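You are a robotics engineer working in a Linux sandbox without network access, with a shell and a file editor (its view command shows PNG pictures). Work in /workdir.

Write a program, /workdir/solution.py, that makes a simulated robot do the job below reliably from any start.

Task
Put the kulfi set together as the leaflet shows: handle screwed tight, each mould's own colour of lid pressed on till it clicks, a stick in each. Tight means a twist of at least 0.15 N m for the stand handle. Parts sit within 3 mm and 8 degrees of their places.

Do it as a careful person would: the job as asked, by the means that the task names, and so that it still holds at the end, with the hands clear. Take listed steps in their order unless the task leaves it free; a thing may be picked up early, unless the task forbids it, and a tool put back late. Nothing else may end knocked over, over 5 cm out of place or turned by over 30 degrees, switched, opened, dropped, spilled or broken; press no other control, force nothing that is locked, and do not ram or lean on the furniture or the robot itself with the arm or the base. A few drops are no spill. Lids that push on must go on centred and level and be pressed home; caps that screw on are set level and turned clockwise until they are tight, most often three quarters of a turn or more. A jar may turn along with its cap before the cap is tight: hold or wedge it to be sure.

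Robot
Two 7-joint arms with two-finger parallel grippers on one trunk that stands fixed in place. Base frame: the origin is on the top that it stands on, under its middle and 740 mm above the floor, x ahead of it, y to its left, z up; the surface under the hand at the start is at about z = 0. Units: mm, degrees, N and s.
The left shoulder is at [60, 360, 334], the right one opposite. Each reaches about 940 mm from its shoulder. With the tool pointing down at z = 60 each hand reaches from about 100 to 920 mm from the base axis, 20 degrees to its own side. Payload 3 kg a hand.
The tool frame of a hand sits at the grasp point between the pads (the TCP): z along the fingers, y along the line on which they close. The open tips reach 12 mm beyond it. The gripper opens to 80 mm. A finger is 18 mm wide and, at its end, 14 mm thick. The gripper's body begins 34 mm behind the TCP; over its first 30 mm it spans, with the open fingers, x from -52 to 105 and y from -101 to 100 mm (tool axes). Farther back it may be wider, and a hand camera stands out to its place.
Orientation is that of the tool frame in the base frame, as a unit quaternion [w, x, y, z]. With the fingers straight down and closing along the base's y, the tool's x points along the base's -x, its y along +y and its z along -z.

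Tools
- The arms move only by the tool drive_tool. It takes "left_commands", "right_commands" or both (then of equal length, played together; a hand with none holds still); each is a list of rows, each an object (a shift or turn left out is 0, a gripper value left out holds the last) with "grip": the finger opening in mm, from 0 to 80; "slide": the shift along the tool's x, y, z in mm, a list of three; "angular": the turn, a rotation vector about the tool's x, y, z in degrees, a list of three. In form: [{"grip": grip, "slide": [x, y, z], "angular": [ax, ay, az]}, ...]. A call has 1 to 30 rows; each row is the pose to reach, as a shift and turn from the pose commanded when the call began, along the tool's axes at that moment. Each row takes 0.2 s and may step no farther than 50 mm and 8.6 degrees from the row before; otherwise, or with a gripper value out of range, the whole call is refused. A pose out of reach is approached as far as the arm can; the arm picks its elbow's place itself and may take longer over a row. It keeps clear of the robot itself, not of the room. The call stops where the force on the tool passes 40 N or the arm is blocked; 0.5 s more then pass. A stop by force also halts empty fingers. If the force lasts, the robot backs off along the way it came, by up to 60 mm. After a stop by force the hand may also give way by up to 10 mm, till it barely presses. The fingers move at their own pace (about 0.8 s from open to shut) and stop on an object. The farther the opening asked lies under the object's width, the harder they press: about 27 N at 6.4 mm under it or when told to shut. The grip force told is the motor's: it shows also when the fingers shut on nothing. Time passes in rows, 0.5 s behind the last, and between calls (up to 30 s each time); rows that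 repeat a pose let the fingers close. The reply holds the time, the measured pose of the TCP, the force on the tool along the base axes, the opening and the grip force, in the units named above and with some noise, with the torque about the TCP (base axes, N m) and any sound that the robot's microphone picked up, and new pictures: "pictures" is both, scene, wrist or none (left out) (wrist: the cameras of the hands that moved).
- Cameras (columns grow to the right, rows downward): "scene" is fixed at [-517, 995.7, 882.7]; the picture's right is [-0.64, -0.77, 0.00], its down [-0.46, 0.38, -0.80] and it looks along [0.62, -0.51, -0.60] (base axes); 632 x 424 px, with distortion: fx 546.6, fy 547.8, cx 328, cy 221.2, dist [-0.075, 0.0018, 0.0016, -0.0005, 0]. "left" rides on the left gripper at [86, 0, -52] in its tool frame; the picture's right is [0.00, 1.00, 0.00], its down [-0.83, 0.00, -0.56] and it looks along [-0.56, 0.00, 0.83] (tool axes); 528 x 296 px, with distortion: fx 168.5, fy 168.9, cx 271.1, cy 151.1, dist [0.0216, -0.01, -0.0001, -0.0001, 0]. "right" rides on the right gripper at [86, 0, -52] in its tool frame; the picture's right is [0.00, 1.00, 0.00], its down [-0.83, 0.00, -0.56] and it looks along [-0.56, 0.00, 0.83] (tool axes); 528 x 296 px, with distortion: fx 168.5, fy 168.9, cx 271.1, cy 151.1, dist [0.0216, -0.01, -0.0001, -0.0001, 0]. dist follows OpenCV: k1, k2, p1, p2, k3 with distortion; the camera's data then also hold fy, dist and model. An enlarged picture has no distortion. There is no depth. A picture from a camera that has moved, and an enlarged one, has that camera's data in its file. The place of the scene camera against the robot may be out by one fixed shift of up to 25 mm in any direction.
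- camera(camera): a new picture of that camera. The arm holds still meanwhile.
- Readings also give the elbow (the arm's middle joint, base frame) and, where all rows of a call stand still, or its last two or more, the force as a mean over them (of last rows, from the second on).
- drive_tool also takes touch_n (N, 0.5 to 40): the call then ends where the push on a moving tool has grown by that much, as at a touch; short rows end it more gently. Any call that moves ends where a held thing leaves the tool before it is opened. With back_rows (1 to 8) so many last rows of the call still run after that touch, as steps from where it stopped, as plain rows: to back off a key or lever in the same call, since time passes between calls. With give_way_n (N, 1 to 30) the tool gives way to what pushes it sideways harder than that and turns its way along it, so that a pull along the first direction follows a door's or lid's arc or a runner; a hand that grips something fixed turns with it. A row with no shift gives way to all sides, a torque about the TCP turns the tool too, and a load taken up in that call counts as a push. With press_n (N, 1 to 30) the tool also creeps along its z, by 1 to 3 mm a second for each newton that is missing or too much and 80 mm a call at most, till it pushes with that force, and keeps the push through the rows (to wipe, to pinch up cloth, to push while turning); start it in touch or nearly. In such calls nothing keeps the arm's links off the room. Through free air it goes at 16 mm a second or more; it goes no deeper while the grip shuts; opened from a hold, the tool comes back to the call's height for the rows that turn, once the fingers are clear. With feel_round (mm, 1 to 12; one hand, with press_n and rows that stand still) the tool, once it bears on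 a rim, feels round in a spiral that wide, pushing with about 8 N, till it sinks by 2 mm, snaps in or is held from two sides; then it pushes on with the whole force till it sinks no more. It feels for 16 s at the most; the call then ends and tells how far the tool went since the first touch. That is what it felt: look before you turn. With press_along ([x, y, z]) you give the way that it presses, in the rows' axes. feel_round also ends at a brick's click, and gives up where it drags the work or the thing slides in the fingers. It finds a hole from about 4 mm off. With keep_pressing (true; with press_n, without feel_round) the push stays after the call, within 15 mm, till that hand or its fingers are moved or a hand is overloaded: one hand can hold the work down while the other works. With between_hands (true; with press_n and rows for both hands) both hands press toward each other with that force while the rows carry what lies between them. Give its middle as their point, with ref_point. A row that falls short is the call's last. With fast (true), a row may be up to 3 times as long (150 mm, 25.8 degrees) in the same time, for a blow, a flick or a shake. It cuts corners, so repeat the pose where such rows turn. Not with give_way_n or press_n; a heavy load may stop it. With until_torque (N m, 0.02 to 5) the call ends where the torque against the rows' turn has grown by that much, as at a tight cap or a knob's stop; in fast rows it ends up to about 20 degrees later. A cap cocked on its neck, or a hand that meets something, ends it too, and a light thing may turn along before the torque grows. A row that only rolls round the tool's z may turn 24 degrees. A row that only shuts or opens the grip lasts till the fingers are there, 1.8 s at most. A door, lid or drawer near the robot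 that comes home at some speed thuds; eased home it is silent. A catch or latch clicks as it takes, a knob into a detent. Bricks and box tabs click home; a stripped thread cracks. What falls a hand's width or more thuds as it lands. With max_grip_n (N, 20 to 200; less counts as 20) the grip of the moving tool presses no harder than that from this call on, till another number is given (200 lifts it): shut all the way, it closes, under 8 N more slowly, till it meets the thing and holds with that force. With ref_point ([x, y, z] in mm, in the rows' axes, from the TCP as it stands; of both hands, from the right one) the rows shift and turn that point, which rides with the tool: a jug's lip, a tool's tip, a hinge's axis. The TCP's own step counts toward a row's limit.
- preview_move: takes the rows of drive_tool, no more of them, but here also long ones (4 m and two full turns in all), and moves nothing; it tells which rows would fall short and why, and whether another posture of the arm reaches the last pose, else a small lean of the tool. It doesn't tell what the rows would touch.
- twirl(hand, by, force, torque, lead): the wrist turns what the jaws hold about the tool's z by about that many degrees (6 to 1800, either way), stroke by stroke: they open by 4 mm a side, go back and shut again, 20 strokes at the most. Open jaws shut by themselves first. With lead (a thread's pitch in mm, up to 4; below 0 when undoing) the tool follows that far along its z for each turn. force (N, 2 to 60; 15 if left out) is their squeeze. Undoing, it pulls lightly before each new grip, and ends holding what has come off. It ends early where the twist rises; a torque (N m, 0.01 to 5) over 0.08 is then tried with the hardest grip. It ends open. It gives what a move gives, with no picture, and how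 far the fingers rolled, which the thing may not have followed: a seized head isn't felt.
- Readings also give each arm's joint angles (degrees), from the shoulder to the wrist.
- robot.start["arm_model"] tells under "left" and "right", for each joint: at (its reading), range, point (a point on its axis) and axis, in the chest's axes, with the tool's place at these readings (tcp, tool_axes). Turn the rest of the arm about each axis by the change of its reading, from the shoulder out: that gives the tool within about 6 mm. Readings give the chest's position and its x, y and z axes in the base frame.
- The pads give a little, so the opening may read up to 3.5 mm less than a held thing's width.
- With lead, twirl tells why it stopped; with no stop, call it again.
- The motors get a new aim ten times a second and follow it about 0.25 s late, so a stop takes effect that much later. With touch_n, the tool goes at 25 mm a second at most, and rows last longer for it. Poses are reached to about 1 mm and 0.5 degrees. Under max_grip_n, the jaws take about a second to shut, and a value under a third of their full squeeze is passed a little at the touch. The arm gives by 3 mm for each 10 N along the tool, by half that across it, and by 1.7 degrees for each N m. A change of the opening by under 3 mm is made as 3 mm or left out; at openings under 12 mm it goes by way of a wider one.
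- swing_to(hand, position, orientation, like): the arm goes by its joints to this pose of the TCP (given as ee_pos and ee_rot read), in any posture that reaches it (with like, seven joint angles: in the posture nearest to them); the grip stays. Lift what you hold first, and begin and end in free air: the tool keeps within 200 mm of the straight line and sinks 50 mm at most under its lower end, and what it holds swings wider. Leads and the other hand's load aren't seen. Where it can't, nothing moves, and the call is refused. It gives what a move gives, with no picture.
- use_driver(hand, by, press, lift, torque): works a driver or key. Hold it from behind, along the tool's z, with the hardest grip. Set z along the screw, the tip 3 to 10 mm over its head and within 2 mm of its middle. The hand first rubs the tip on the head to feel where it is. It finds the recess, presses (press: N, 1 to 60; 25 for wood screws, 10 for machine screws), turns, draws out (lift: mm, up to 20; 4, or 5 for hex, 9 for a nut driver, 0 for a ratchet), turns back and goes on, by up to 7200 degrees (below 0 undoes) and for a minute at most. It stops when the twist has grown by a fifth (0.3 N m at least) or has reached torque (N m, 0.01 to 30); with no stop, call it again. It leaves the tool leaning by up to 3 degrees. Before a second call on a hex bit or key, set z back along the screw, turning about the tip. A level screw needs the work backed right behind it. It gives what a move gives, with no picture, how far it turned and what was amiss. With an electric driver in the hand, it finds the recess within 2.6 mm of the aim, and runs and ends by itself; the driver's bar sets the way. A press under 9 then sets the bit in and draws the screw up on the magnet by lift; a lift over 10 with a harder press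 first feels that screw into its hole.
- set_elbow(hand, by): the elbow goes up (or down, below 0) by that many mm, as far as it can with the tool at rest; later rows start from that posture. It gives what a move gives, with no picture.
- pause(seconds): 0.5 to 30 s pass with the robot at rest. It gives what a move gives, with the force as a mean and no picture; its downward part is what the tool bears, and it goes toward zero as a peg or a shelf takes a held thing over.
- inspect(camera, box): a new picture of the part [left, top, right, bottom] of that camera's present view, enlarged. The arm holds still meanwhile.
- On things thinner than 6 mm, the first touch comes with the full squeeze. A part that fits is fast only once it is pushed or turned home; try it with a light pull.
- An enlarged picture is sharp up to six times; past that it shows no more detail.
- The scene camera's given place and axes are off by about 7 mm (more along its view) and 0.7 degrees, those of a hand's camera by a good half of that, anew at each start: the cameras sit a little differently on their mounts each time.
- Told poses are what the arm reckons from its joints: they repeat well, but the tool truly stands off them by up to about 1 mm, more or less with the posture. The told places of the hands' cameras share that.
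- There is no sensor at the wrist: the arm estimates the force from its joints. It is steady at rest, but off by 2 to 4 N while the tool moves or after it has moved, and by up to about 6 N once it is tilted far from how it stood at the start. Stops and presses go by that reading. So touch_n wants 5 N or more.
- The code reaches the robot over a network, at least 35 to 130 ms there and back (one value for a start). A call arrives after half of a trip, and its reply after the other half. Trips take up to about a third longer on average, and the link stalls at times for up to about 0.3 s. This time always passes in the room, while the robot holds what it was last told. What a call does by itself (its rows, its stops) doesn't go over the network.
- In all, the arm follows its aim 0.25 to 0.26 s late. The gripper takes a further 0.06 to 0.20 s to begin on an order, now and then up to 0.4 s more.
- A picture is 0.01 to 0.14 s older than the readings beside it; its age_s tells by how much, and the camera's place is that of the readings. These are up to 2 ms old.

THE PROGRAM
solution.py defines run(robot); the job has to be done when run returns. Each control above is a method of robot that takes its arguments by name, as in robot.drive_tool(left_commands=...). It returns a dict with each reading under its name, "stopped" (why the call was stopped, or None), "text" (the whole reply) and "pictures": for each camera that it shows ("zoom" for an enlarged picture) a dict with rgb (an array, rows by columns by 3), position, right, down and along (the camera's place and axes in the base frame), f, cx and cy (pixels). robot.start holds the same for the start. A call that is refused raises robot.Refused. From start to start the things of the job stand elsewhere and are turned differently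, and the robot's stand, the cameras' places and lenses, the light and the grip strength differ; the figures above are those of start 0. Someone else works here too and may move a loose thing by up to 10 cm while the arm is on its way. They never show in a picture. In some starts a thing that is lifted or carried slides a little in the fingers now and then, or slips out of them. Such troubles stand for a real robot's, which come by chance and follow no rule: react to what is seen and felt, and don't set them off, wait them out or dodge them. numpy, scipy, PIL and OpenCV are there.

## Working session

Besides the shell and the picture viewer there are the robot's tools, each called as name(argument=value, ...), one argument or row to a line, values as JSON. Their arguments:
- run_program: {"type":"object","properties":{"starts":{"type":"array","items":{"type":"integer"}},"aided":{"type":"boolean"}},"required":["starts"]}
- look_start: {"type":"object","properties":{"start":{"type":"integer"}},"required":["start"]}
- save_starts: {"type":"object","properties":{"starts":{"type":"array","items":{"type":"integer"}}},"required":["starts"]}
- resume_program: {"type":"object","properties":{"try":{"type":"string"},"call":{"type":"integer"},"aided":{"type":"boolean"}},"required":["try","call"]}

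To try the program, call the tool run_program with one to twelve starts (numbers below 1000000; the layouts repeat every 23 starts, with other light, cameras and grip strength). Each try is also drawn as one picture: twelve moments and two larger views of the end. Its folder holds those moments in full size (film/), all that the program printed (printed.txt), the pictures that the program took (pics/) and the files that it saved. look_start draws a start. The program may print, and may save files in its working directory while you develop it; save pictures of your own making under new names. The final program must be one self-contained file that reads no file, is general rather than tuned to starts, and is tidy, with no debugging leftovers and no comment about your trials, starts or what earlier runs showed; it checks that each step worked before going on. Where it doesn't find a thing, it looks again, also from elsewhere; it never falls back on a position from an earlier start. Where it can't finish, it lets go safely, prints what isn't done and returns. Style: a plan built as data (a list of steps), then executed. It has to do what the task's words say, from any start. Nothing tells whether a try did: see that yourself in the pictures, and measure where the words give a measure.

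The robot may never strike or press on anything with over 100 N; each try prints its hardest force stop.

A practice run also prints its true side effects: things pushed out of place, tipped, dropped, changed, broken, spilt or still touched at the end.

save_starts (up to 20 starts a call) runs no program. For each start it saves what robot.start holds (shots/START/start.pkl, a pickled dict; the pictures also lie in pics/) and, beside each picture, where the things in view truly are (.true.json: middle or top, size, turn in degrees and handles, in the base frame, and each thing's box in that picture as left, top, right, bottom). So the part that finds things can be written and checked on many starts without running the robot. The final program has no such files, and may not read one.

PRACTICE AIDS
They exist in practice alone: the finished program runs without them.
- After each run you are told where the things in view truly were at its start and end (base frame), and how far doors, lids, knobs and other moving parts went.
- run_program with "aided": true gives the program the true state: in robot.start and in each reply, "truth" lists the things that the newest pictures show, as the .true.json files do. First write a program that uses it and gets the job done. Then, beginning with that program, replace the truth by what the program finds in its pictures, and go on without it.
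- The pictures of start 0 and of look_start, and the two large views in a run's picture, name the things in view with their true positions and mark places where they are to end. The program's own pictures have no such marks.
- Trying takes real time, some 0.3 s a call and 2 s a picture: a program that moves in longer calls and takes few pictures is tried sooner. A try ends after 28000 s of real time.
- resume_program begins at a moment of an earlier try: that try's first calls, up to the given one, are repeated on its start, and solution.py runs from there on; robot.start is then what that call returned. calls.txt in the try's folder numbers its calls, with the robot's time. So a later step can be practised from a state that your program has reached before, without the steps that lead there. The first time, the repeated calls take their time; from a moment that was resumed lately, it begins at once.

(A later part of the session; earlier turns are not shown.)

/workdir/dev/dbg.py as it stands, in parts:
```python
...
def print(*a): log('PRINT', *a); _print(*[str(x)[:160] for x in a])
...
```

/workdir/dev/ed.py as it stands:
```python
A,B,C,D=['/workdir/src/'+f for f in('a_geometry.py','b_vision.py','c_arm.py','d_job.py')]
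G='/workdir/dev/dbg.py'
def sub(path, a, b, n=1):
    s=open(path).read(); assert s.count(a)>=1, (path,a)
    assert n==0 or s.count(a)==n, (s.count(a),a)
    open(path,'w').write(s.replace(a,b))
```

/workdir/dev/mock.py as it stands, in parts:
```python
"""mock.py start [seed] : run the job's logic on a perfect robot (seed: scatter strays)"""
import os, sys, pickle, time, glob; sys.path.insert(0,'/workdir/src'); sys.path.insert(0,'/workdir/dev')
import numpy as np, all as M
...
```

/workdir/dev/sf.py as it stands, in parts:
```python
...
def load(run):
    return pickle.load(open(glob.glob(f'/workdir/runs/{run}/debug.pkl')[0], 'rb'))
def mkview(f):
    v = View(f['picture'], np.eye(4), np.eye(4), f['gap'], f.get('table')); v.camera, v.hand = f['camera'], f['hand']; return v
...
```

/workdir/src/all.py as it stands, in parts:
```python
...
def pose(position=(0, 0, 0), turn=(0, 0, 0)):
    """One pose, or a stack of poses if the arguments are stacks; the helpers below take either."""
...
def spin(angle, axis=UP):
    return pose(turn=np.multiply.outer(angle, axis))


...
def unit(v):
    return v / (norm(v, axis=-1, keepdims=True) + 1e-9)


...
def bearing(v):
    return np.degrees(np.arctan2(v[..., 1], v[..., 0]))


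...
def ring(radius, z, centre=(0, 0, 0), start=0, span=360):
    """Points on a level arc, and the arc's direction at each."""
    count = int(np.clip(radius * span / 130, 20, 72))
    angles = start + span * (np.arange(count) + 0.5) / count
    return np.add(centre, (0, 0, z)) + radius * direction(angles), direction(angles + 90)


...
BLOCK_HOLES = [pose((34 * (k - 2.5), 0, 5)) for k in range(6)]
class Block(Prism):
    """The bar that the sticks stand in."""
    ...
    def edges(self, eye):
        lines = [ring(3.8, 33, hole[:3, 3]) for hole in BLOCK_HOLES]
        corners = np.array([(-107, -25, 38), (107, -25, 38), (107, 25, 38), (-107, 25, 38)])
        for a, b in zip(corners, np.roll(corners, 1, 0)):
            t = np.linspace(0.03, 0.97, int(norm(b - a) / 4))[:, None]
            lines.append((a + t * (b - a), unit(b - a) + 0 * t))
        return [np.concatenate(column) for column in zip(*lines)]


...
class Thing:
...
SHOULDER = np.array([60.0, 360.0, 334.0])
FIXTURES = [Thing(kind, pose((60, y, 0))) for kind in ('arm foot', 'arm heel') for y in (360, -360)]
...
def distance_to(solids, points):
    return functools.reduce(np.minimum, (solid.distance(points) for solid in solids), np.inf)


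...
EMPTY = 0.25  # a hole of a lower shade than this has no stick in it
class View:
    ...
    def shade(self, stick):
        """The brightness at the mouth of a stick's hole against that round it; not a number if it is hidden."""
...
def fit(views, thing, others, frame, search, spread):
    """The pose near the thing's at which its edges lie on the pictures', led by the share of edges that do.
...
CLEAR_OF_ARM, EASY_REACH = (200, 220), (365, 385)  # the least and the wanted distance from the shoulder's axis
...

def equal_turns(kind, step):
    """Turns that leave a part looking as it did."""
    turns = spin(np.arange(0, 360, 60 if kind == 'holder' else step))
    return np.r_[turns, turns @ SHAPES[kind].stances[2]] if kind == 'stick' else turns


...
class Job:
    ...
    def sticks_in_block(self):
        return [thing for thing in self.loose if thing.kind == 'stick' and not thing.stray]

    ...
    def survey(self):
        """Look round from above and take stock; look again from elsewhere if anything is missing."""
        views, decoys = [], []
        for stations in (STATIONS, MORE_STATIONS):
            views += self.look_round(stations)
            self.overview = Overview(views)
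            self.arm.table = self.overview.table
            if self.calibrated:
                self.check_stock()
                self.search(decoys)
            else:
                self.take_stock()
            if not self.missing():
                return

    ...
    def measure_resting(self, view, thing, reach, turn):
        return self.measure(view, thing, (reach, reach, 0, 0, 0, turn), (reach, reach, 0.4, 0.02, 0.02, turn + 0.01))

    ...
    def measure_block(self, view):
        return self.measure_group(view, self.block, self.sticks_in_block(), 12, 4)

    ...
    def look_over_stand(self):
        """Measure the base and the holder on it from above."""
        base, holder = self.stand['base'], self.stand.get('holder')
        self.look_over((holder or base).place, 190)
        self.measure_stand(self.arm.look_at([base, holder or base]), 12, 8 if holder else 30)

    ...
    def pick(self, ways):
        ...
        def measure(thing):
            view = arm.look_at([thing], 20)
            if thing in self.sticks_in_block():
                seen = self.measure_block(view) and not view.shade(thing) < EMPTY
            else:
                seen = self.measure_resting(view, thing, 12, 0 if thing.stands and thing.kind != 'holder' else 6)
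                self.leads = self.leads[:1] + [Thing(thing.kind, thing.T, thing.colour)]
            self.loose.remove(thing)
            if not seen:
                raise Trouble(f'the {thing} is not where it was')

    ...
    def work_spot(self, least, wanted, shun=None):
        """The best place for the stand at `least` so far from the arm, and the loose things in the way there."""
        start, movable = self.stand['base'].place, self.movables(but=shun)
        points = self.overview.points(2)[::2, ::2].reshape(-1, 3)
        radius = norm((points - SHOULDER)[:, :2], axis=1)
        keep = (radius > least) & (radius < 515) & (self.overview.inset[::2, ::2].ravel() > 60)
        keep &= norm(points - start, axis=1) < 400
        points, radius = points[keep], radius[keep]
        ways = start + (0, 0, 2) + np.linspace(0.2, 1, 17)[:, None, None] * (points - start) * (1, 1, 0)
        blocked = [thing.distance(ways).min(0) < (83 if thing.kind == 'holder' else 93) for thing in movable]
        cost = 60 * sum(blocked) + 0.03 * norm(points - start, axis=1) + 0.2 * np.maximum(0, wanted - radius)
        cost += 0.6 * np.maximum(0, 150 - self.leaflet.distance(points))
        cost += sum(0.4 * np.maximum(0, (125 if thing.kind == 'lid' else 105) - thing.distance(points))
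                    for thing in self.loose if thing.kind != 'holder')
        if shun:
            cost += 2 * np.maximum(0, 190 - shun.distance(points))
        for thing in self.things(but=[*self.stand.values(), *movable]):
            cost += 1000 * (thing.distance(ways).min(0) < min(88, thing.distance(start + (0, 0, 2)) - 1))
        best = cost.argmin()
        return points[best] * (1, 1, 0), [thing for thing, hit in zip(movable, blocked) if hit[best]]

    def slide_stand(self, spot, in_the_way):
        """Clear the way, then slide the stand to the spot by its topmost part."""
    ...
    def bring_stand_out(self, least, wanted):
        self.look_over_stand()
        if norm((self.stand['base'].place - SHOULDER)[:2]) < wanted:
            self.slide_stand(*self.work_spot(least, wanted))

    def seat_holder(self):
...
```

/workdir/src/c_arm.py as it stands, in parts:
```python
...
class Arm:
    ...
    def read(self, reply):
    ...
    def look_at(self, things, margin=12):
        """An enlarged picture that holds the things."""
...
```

View /workdir/runs/033_start31/film.png

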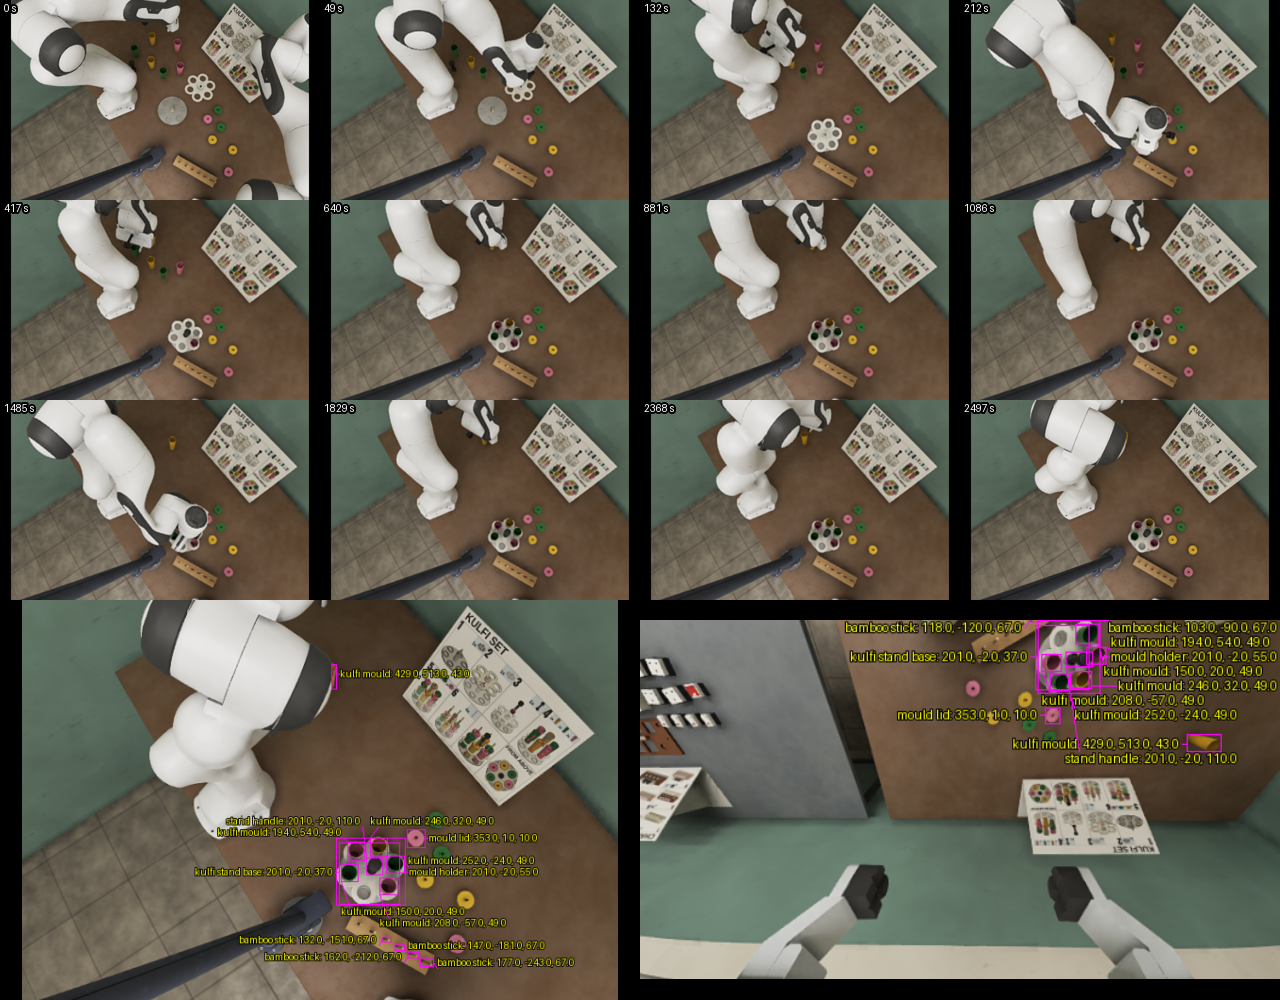

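```bash
cd /workdir && grep -n "PRINT" runs/033_start26/log.txt | cut -c1-100; awk '/STEP.*seat 1/{f=1} /STEP.*seat 2/{f=0} f' runs/033_start26/log.txt | sed -E 's/ +/ /g' | grep -v " fit" | cut -c1-300 | head -60
```

```text
123:405 PRINT stand a pink mould in seat 1: the arm stopped: stopped in row 6 (left hand): the held 
159:522 PRINT stand a pink mould in seat 1: the arm stopped: fell short
189:558 PRINT stand a pink mould in seat 1: the arm could not look round
222:653 PRINT stand a green mould in seat 2: the arm stopped: stopped in row 14 (left hand): the hel
257:760 PRINT stand a yellow mould in seat 3: the arm stopped: stopped in row 11 (left hand): the he
334:977 PRINT stand a yellow mould in seat 6: the yellow mould is not where it was
369:1096 PRINT press a pink lid on mould 1: the arm stopped: stopped in row 7 (left hand): the held 
530:1692 PRINT The kulfi set is put together.
386 STEP #215 stand a pink mould in seat 1 cpu 29
392 go [ 40 488 80 -16 0 9] cost 186.5 rise 0.0 q=[-152 -30 113 132 34 51 -39] e590
399 descend -1.4
401 take_hold pink mould [436 679 43] lean 0 gap 37.1 moves 0
405 #226 stop row 6: the held thing left the tool; the commanded pose is now the measured one [] z 92.9 F [0.1, -1.3, 1.8] gap 12.6
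405 PRINT stand a pink mould in seat 1: the arm stopped: stopped in row 6 (left hand): the held thing left the tool; the commanded pose is now the measured one
414 go [ 70 340 320 0 0 35] cost 0.0 rise 0.0 q=[-143 -34 65 132 18 100 -24] e617
421 go [ 30 400 320 0 0 15] cost 0.0 rise 0.0 q=[-46 -16 16 135 4 76 -4] e660
424 go [ 5 340 320 0 0 38] cost 0.0 rise 0.0 q=[-36 -12 29 130 3 98 -4] e658
428 go [-40 400 320 0 0 15] cost 0.0 rise 0.0 q=[-12 -24 48 135 15 78 -14] e646
432 go [-62 340 320 0 0 35] cost 0.0 rise 0.0 q=[ 48 -13 13 132 2 95 -2] e660
436 go [-62 340 320 -70 0 20] cost 0.0 rise 0.0 q=[ 62 -31 9 150 -14 71 -57] e647
436 check_stock 2 missing {('mould', 'pink'): 1} l-(703,375) bw(177,48) bw(410,473) lp(282,198) ly(309,132) mp(183,474) my(309,639) ly(450,-45) lg(375,108) lp(273,-87) my(189,645) lg(258,21) mg(396,597) mg(201,732)
448 go [ 31 485 149 31 0 0] cost 0.5 rise 0.0 q=[ 6 9 -36 140 10 33 23] e635
451 go [ 32 483 149 0 0 0] cost 0.1 rise 0.0 q=[ 2 9 -33 141 9 32 -6] e636
454 go [ 33 489 149 -51 0 0] cost 0.5 rise 0.0 q=[ -5 9 -27 139 8 33 -57] e634
458 go [ 33 507 149 -126 0 0] cost 1.5 rise 0.0 q=[ -15 11 -18 136 6 34 -130] e629
458 identify0 pink mould [483 623 16] lean 86 4 views -> pink mould [483 632 16] lean 86
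466 go [ 18 363 159 0 0 0] cost 5.1 rise 0.0 q=[ -3 -12 -16 163 -7 29 5] e660
466 STEP #267 stand a pink mould in seat 1 cpu 39
471 go [ 28 507 19 -83 -12 5] cost 67.9 rise 2.3 q=[ -3 26 -23 126 10 43 -89] e586
480 descend -0.9
482 take_hold pink mould [483 632 16] lean 86 gap 37.1 moves 2
490 go [ 47 545 21 0 0 6] cost 0.6 rise 0.0 q=[-36 30 -10 123 10 34 -7] e567
496 #282 stop row 16: [] z 21.3 F [0.0, -0.8, 2.1] gap 37.1
496 descend -0.1
498 set_down pink mould [402 729 16] lean 86
503 go [ 47 544 19 0 0 50] cost 13.0 rise 0.0 q=[-39 53 -11 78 6 101 -4] e461
510 descend -1.2
512 take_hold pink mould [406 723 16] lean 86 gap 36.4 moves 0
519 go [ 10 348 89 55 0 -36] cost 7.7 rise 0.0 q=[-29 -22 26 170 -63 24 118] e655
522 text time_s: 522.3 left_ee_pos: [402.2, 418.4, 157.6] left_ee_rot: [0.245, -0.51, 0.811, 0.15] left_force: [-0.1, 1.0, 1.1] left_wrist_torque: [-0.26, 0.08, -0.13] left_finger_gap: 36.4 left_grasp_force: 20.2 left_joint angles: [-41.5, -19.5, 36.9, 169.2, -63.4, 18.8, 119.4] left_elbow: [61.0, 2
522 PRINT stand a pink mould in seat 1: the arm stopped: fell short
524 preview short: row 18 (row 18: joint 1 at its end (1 is at the shoulder); short by 13.0 mm and 7.0 degrees; another posture of the arm reaches the last pose)
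524 preview short: row 5 (row 5: the arm would meet the robot's body; short by 21.0 mm and 4.0 degrees; another posture of the arm reaches the last pose)
524 preview short: row 10 (row 10: joint 1 at its end (1 is at the shoulder); short by 17.0 mm and 15.0 degrees; another posture of the arm reaches the last pose)
524 preview short: row 9 (row 9: joint 1 at its end (1 is at the shoulder); short by 6.0 mm and 4.0 degrees; another posture of the arm reaches the last pose)
524 preview short: row 9 (row 9: joint 1 at its end (1 is at the shoulder); short by 8.0 mm and 11.0 degrees; another posture of the arm reaches the last pose)
524 preview short: row 5 (row 5: the arm would meet the robot's body; short by 22.0 mm and 4.0 degrees; another posture of the arm reaches the last pose)
524 preview short: row 5 (row 5: the arm would meet the robot's body; short by 23.0 mm and 5.0 degrees; another posture of the arm reaches the last pose)
524 preview short: row 5 (row 5: the arm would meet the robot's body; short by 25.0 mm and 5.0 degrees; another posture of the arm reaches the last pose)
524 preview short: row 5 (row 5: the arm would meet the robot's body; short by 21.0 mm and 4.0 degrees; another posture of the arm reaches the last pose)
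524 preview short: row 3 (row 3: the arm would meet the robot's body; short by 54.0 mm and 12.0 degrees; another posture of the arm reaches the last pose)
524 preview short: row 10 (row 10: joint 4 at its end (1 is at the shoulder); short by 2.0 mm and 3.0 degrees; another posture of the arm reaches the last pose)
524 preview short: row 3 (row 3: the arm would meet the robot's body; short by 48.0 mm and 10.0 degrees; another posture of the arm reaches the last pose)
524 preview short: row 3 (row 3: the arm would meet the robot's body; short by 52.0 mm and 10.0 degrees; another posture of the arm reaches the last pose)
524 preview short: row 3 (row 3: the arm would meet the robot's body; short by 49.0 mm and 10.0 degrees; another posture of the arm reaches the last pose)
524 preview short: row 3 (row 3: the arm would meet the robot's body; short by 47.0 mm and 10.0 degrees; another posture of the arm reaches the last pose)
524 preview short: row 5 (row 5: the arm would meet the robot's body; short by 16.0 mm and 2.0 degrees; another posture of the arm reaches the last pose)
542 go [ 46 479 84 -48 -1 -33] cost 3.4 rise 0.0 q=[ -85 30 19 127 -122 -25 56] e570
547 #325 stop row 15: [] z 84.7 F [-0.2, 1.2, 2.8] gap 36.4
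547 descend 1.1
549 set_down pink mould [393 702 42] lean 0
551 preview short: row 5 (row 5: joint 5 at its end (1 is at the shoulder); short by 13.0 mm and 5.0 degrees; another posture of the arm reaches the last pose)
551 preview short: row 4 (row 4: joint 5 at its end (1 is at the shoulder); short by 7.0 mm and 3.0 degrees; another posture of the arm reaches the last pose)
551 preview short: row 4 (row 4: joint 5 at its end (1 is at the shoulder); short by 10.0 mm and 2.0 degrees; another posture of the arm reaches the last pose)
551 preview short: row 8 (row 8: joint 5 at its end (1 is at the shoulder); short by 40.0 mm and 4.0 degrees; another posture of the arm reaches the last pose)
551 preview short: row 7 (row 7: joint 5 at its end (1 is at the shoulder); short by 40.0 mm and 4.0 degrees; another posture of the arm reaches the last pose)
551 preview short: row 3 (row 3: joint 5 at its end (1 is at the shoulder); short by 19.0 mm and 3.0 degrees; another posture of the arm reaches the last pose)
551 preview short: row 5 (row 5: joint 5 at its end (1 is at the shoulder); short by 8.0 mm and 2.0 degrees; another posture of the arm reaches the last pose)
```

```bash
cd /workdir && awk '/STEP.*in lid 5/{f=1} /STEP.*in lid 6/{f=0} f' runs/033_start30/log.txt | sed -E 's/ +/ /g' | cut -c1-240 | head -40; echo; dev/lg 033_start35 50 150 260
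```

```text
915 STEP #540 put a stick in lid 5 cpu 51
915 think 79s before preview_move
920 go [-78 329 109 -3 0 0] cost 184.9 rise 0.0 q=[ 31 -31 57 166 42 40 -31] e628
921 fit85 #544 block q=0.86 d=[ 1.4 -10.9 -0.1] [-0. -0. 0.] 
929 descend -1.7
932 PRINT put a stick in lid 5: the fingers missed the stick
939 go [-62 340 320 -70 0 20] cost 0.0 rise 0.0 q=[ 30 -39 38 151 4 69 -74] e620
945 go [-62 340 320 0 0 35] cost 0.0 rise 0.0 q=[ 3 -22 55 132 11 97 -14] e645
950 go [-40 400 320 0 0 15] cost 0.0 rise 0.0 q=[ 48 -16 -7 135 -2 76 2] e660
954 go [ 5 340 320 0 0 38] cost 0.0 rise 0.0 q=[ 27 -12 -30 130 -4 98 5] e658
958 go [ 30 400 320 0 0 15] cost 0.0 rise 0.0 q=[ 13 -21 -40 135 -12 77 11] e652
962 go [ 70 340 320 0 0 35] cost 0.0 rise 0.0 q=[ -8 -24 -57 132 -12 97 16] e641
964 check_stock 2 missing {('stick', 'wood'): 1} l-(715,218) bw(143,-57) bw(405,191)
973 go [-80 413 152 31 0 0] cost 0.5 rise 0.0 q=[ 0 -20 85 152 35 36 6] e634
976 go [-78 413 152 -21 0 0] cost 0.1 rise 0.0 q=[ 5 -11 76 153 21 31 -36] e648
980 go [-77 417 152 -51 0 0] cost 0.8 rise 7.4 q=[ 12 -9 68 152 15 32 -63] e651
985 go [ -77 434 152 -126 0 0] cost 1.5 rise 0.0 q=[ 18 0 59 150 0 30 -126] e650
985 fit86 #583 block q=0.75 d=[-1.9 11.1 -0.2] [ 0. 0. -0.1] 
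985 fit87 #583 block q=0.68 d=[ 0.4 0.1 -0. ] [-0. -0. 0.1] 
985 fit88 #583 block q=0.84 d=[ 0.1 -0. 0.1] [-0. -0. 0.] 
985 fit89 #583 block q=0.83 d=[ 0.1 -0.3 0.1] [ 0. -0. -0.] 
993 go [-26 380 160 0 0 0] cost 5.4 rise 5.5 q=[-37 -24 69 157 38 38 -28] e635
993 fit90 #586 holder q=0.68 d=[ 0.1 0.6 -0. ] [-0. -0. 0.1] 
993 STEP #586 put a stick in lid 5 cpu 135
1000 go [-78 363 109 -17 0 0] cost 184.8 rise 0.0 q=[ 16 -33 71 159 47 44 -50] e614
1004 fit91 #590 block q=0.97 d=[-0.5 0.1 -0.2] [ 0. 0. -0.] 
1012 descend -1.3
1016 take_hold stick [132 4 67] lean 0 gap 5.6 moves 0
1024 go [-26 327 115 -10 0 0] cost 2.3 rise 19.0 q=[-11 -40 40 163 31 54 -33] e616
1024 fit92 #598 green lid q=0.84 d=[-0.4 -0.3 -0.2] [ 0. 0. -0.] 
1034 descend 19.2
1037 fit93 #604 stick q=0.74 d=[-0.8 -0.3 -0.1] [0.7 0.6 0. ] 

52 go [5 408 141 -122 0 0] cost 1.4 e652
52 fit4 #36 holder q=0.97 d=[-3.6 1.1 -0.3] [0 0.1 0 ] 
52 mount [1.8 -2.4 -1.9] [0.01, -0.06, 0.29] misfit 0.24
52 take_stock 1 missing {} l-(712,230) bw(120,30) bw(264,396) lp(246,9) hw(456,384) mp(300,540) ly(282,174) my(351,615) ly(405,-27) my(270,639) lg(372,126) lg(306,249) lp(174,204) mp(132,591) mg(282,720) mg(375,525) hb(60,594)
52 STEP #36 slide the base clear of the arm cpu 10
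64 go [10 260 102 0 0 30] cost 7.6 e653
64 fit5 #39 base q=0.82 d=[-1.3 1.5 -0.7] [0 0 -23.5] 
64 work_spot [276 402 0.] leaflet 280
67 go [10 206 43 -15 0 36] cost -5.9 e656
68 fit6 #43 base q=0.74 d=[0.1 -0.1 0.1] [0 0 -0.] 
75 descend -1.7
77 take_hold base [263 397 36] lean 0 gap 20.5 moves 1
85 go [11 272 102 0 0 30] cost 7.6 e651
86 fit7 #54 base q=0.82 d=[-0.7 0.2 -0.3] [0 0 -0.] 
86 STEP #54 seat the holder on the base cpu 18
89 go [11 272 101 0 0 30] cost 7.6 e651
89 fit8 #57 base q=0.83 d=[0 0.2 0.1] [0 0 -0.] 
92 go [3 397 20 -3 0 27] cost 188.5 e611
93 fit9 #61 holder q=0.05 d=[1.7 -9.8 0 ] [0 0 -1.3] 
93 PRINT seat the holder on the base: the holder is not where it was
100 go [70 340 320 0 0 35] cost 0.0 e660
104 go [30 400 320 0 0 15] cost 0.0 e660
107 go [5 340 320 0 0 38] cost 0.0 e659
110 go [-40 400 320 0 0 15] cost 0.0 e651
113 go [-62 340 320 0 0 35] cost 0.0 e648
119 go [-62 340 320 -70 0 20] cost 0.0 e648
119 check_stock 2 missing {('holder', 'white'): 1} l-(712,230) bw(120,30) bw(275,402) lp(246,9) mp(300,540) ly(282,174) my(351,615) ly(405,-27) my(270,639) lg(372,126) lg(306,249) lp(174,204) mp(132,591) mg(282,720) mg(375,525) hb(60,594)
129 go [-5 406 144 31 0 0] cost 0.5 e653
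132 go [-4 404 144 0 0 0] cost 0.1 e654
135 go [-2 409 144 -52 0 0] cost 0.5 e653
139 go [-2 427 144 -127 0 0] cost 1.5 e649
139 fit10 #95 holder q=0.14 d=[2.1 1.4 1.8] [-2 3.4 -1.9] 
139 fit11 #95 holder q=0.95 d=[-0.1 -0.7 -2.6] [0.7 -0.6 -0.1] 
139 fit12 #95 holder q=0.28 d=[0 -0.7 6.2] [6.5 -5.1 0.1] 
139 identify0 holder [478 335 11] lean 166 4 views -> holder [486 337 11] lean 0
139 think 15s before preview_move
```

```bash
cd /workdir && cat dev/sf.py | head -30; python3 dev/sf.py /tmp/a.png 3 500 033_start30:85,85n,91
```

```text
"""sf.py out cols size run:k[,k..] ...  -> overlay of fits (before: red, after: green)"""
import sys, pickle, glob, time, numpy as np, cv2
sys.path.insert(0, '/workdir/src')
from all import *
np.set_printoptions(precision=1, suppress=True, linewidth=220)
def load(run):
    return pickle.load(open(glob.glob(f'/workdir/runs/{run}/debug.pkl')[0], 'rb'))
def mkview(f):
    v = View(f['picture'], np.eye(4), np.eye(4), f['gap'], f.get('table')); v.camera, v.hand = f['camera'], f['hand']; return v
def overlay(v, things, others=(), sc=1.0, cols=((0, 0, 255), (0, 160, 0), (255, 0, 0), (255, 0, 255), (0, 0, 0))):
    im = cv2.resize(np.ascontiguousarray(v.picture['rgb'][..., ::-1]), None, fx=sc, fy=sc, interpolation=cv2.INTER_CUBIC)
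    for col, th in zip(cols, things):
        p, n = v.outline(th, others)
        for u in v.project(p): cv2.circle(im, tuple(((u + .5) * sc * 16 - 8).round().astype(int)), 16 if col[1] else 10, col, -1, cv2.LINE_AA, 4)
    return im
def montage(ims, cols):
    h = max(i.shape[0] for i in ims); w = max(i.shape[1] for i in ims); M = np.zeros((-(-len(ims) // cols) * h, min(cols, len(ims)) * w, 3), np.uint8)
    for k, i in enumerate(ims): M[k // cols * h:k // cols * h + i.shape[0], k % cols * w:k % cols * w + i.shape[1]] = i
    return M
if __name__ == '__main__':
    ims = []; cols = int(sys.argv[2]); size = int(sys.argv[3])
    for a in sys.argv[4:]:
        run, ks = a.split(':'); D = load(run)
        for k in ks.split(','):
            f = D['fits'][int(k.rstrip('n'))]; kind, T, colour = f['thing']
            for w in f['views']:
                im = overlay(mkview(w), [] if k.endswith('n') else [Thing(kind, T, colour), Thing(kind, f['after'], colour)], [Thing(k, T) for k, T in f['others']], size / 528)
                cv2.putText(im, f"{run}:{k} q={f['q']:.2f}", (3, 14), 0, 0.45, (0, 0, 0), 1); ims.append(im)
    cv2.imwrite(sys.argv[1], montage(ims, cols))
```

View /tmp/a.png

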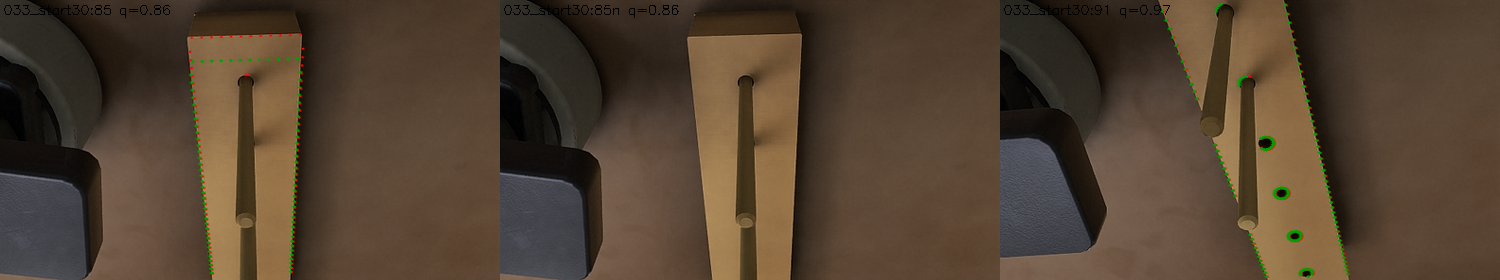

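```bash
cd /workdir && cat > dev/tblock.py <<'E'
import sys,glob; sys.path.insert(0,'/workdir/dev')
from sf import *
import all as M
def edges(n_long,n_end):
    def f(self, eye):
        lines = [ring(3.8, 33, hole[:3, 3]) for hole in BLOCK_HOLES]
        corners = np.array([(-107, -25, 38), (107, -25, 38), (107, 25, 38), (-107, 25, 38)])
        for a, b in zip(corners, np.roll(corners, 1, 0)):
            t = np.linspace(0.03, 0.97, n_long if norm(b-a)>100 else n_end)[:, None]
            lines.append((a + t * (b - a), unit(b - a) + 0 * t))
        return [np.concatenate(column) for column in zip(*lines)]
    return f
nl,ne=int(sys.argv[1]),int(sys.argv[2]); Block.edges=edges(nl,ne)
rng=np.random.default_rng(0); E=[];Q=[]
for d in sorted(glob.glob('/workdir/runs/03[23]_start*/debug.pkl')):
    run=d.split('/')[-2]; F=[(k,f) for k,f in enumerate(load(run)['fits']) if f['thing'][0]=='block']
    if not F: continue
    c=np.median([f['after'][:3,3] for k,f in F],0); h=np.median([bearing(f['after'][:3,0]) for k,f in F]); T0=pose(c,(0,0,h))
    for k,f in F:
        for n in range(2):
            T=pose(np.r_[rng.uniform(-7,7,2),0])@T0@spin(rng.uniform(-2,2)); th=Thing('block',T,'wood'); S=T@inv(f['thing'][1])
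            others=[Thing(kk,S@TT if kk=='stick' and abs(TT[2,3]-5)<1 else TT) for kk,TT in f['others']]
            q,T1=fit([mkview(w) for w in f['views']],th,others,pose(th.middle),f['search'],f['spread'])
            e=norm((T1-T0)[:2,3]); E.append(e); Q.append(q)
            if e>3 or q<0.4: print(run,k,f'q={q:.2f} e={e:.1f}',(inv(T0)@T1)[:3,3])
print(nl,ne,len(E),np.quantile(E,[.5,.9,1]).round(1),np.quantile(Q,[0,.1,.5]).round(2).tolist())
E
(OMP_NUM_THREADS=1 python3 dev/tblock.py 53 12 > /tmp/t1.txt 2>&1 & OMP_NUM_THREADS=1 python3 dev/tblock.py 30 30 > /tmp/t2.txt 2>&1; wait); cat /tmp/t1.txt /tmp/t2.txt
```

```text
032_start33 98 q=0.73 e=6.9 [6.9 0.2 0.1]
53 12 132 [0.4 0.8 6.9] [0.57, 0.68, 0.86]
032_start33 98 q=0.60 e=6.8 [6.8 0.2 0.1]
032_start33 98 q=0.67 e=6.1 [-6.1  0.2  0.1]
30 30 132 [0.4 0.8 6.8] [0.57, 0.68, 0.83]
```

```bash
cd /workdir && python3 dev/sf.py /tmp/a.png 3 500 032_start33:98,98n,104; grep "fit98 " runs/032_start33/log.txt; cat > /tmp/t.py <<'E'
import sys; sys.path.insert(0,'/workdir/dev'); sys.argv=['',30,30]
src=open('/workdir/dev/tblock.py').read().split('nl,ne=')[0]; exec(src)
f=load('033_start30')['fits'][85]
for a in ((53,12),(30,30)):
    Block.edges=edges(*a); th=Thing('block',f['thing'][1],'wood')
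    q,T=fit([mkview(w) for w in f['views']],th,[Thing(*o) for o in f['others']],f['frame'],f['search'],f['spread']); print(a,q,(T-th.T)[:3,3])
E
python3 /tmp/t.py
```

```text
1016   fit98 #639 block q=0.99 d=[-0.4  0.3  0. ] [ 0.  0. -0.] 
(53, 12) 0.8551481872176131 [  1.4 -10.9  -0.1]
(30, 30) 0.9177360810884615 [-0.7  0.3 -0. ]
```

View /tmp/a.png

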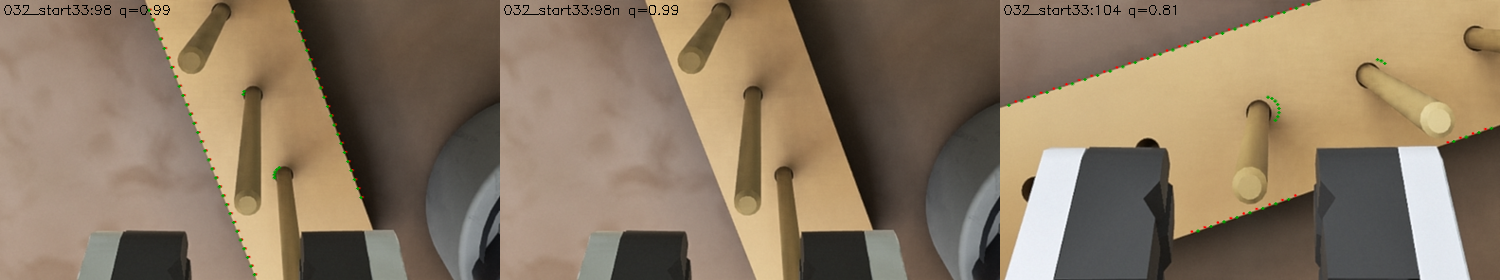

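```bash
cd /workdir && python3 - <<'E'
import sys; sys.path.insert(0,'dev')
from ed import *
sub(A,"t = np.linspace(0.03, 0.97, int(norm(b - a) / 4))[:, None]","t = np.linspace(0.03, 0.97, 30)[:, None]")
sub(D,"""            view = arm.look_at([thing], 20)
            if thing in self.sticks_in_block():
                seen = self.measure_block(view) and not view.shade(thing) < EMPTY
            else:
                seen = self.measure_resting(view, thing, 12, 0 if thing.stands and thing.kind != 'holder' else 6)
""","""            if thing in self.sticks_in_block():
                view = arm.look_at([self.block])
                seen = self.measure_block(view) and not view.shade(thing) < EMPTY
            else:
                view = arm.look_at([thing], 20)
                seen = self.measure_resting(view, thing, 12, 0 if thing.stands and thing.kind != 'holder' else 6)
""")
sub(D,'''def equal_turns(kind, step):''','''def roomy(points, least):
    """Whether the points are at least so far from the shoulder's axis, and about as clear of the robot's pole."""
    return (norm((points - SHOULDER)[..., :2], axis=-1) > least) & (distance_to(FIXTURES, points) > least - 110)


def equal_turns(kind, step):''')
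sub(D,"keep = (radius > least) & (radius < 515) & (self","keep = roomy(points, least) & (radius < 515) & (self")
sub(D,"""        if norm((self.stand['base'].place - SHOULDER)[:2]) < wanted:
            self.slide_stand(*self.work_spot(least, wanted))
""","""        if not roomy(self.stand['base'].place, wanted):
            self.slide_stand(*self.work_spot(least, wanted))
""")
sub(D,"""        if self.calibrated:
            self.look_over_stand()

    def give_up""","""        if self.calibrated:
            self.look_over_stand()
        if 'handle' in self.stand and not roomy(self.stand['base'].place, EASY_REACH[0] - 25):
            self.slide_stand(*self.work_spot(*EASY_REACH))

    def give_up""")
E
dev/build 99; time TAIL=4 dev/mockall 0 $(seq 0 22)
```

```text
1781 src/all.py
Still running in the background as job /tmp/bash_jobs.1000/bc6a33cc8532 (pid 2403).
```

```bash
cat /tmp/bash_jobs.1000/bc6a33cc8532/stdout | sed -E "s/'//g; s/cpu.*rows [0-9]+//" | cut -c1-220
```

```text
1781 src/all.py
0 t=944  stand [426. 408.   0.] {slips: 0, set: 1, room: 0, slide: 2, fail: 0} {}
1 t=943  stand [414. 450.   0.] {slips: 0, set: 1, room: 0, slide: 2, fail: 0} {}
2 t=1012  stand [414. 204.   0.] {slips: 0, set: 3, room: 0, slide: 1, fail: 0} {}
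3 t=966  stand [408. 480.   0.] {slips: 0, set: 2, room: 0, slide: 2, fail: 0} {}
4 t=968  stand [426. 480.   0.] {slips: 0, set: 2, room: 0, slide: 2, fail: 0} {}
5 t=930  stand [420. 252.   0.] {slips: 0, set: 1, room: 0, slide: 2, fail: 0} {}
6 t=958  stand [408. 192.   0.] {slips: 0, set: 2, room: 0, slide: 2, fail: 0} {}
7 t=957  stand [402. 192.   0.] {slips: 0, set: 3, room: 0, slide: 2, fail: 0} {}
8 t=904  stand [390. 156.   0.] {slips: 0, set: 1, room: 0, slide: 1, fail: 0} {}
9 t=956  stand [408. 228.   0.] {slips: 0, set: 2, room: 0, slide: 2, fail: 0} {}
10 t=1062  stand [432. 258.   0.] {slips: 0, set: 4, room: 0, slide: 1, fail: 0} {}
11 t=992  stand [444. 330.   0.] {slips: 0, set: 3, room: 0, slide: 1, fail: 0} {}
12 t=1021  stand [426. 414.   0.] {slips: 0, set: 4, room: 0, slide: 2, fail: 0} {}
13 t=973  stand [378. 138.   0.] {slips: 0, set: 4, room: 0, slide: 1, fail: 0} {}
14 t=923  stand [384. 144.   0.] {slips: 0, set: 2, room: 0, slide: 1, fail: 0} {}
15 t=936  stand [378. 138.   0.] {slips: 0, set: 2, room: 0, slide: 1, fail: 0} {}
16 t=969  stand [426. 456.   0.] {slips: 0, set: 2, room: 0, slide: 2, fail: 0} {}
17 t=926  stand [360. 114.   0.] {slips: 0, set: 2, room: 0, slide: 1, fail: 0} {}
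18 t=974  stand [426. 462.   0.] {slips: 0, set: 2, room: 0, slide: 2, fail: 0} {}
19 t=906  stand [366. 126.   0.] {slips: 0, set: 1, room: 0, slide: 1, fail: 0} {}
20 t=947  stand [408. 492.   0.] {slips: 0, set: 1, room: 0, slide: 2, fail: 0} {}
21 t=938  stand [420. 264.   0.] {slips: 0, set: 2, room: 0, slide: 1, fail: 0} {}
22 t=926  stand [414. 210.   0.] {slips: 0, set: 1, room: 0, slide: 2, fail: 0} {}
```

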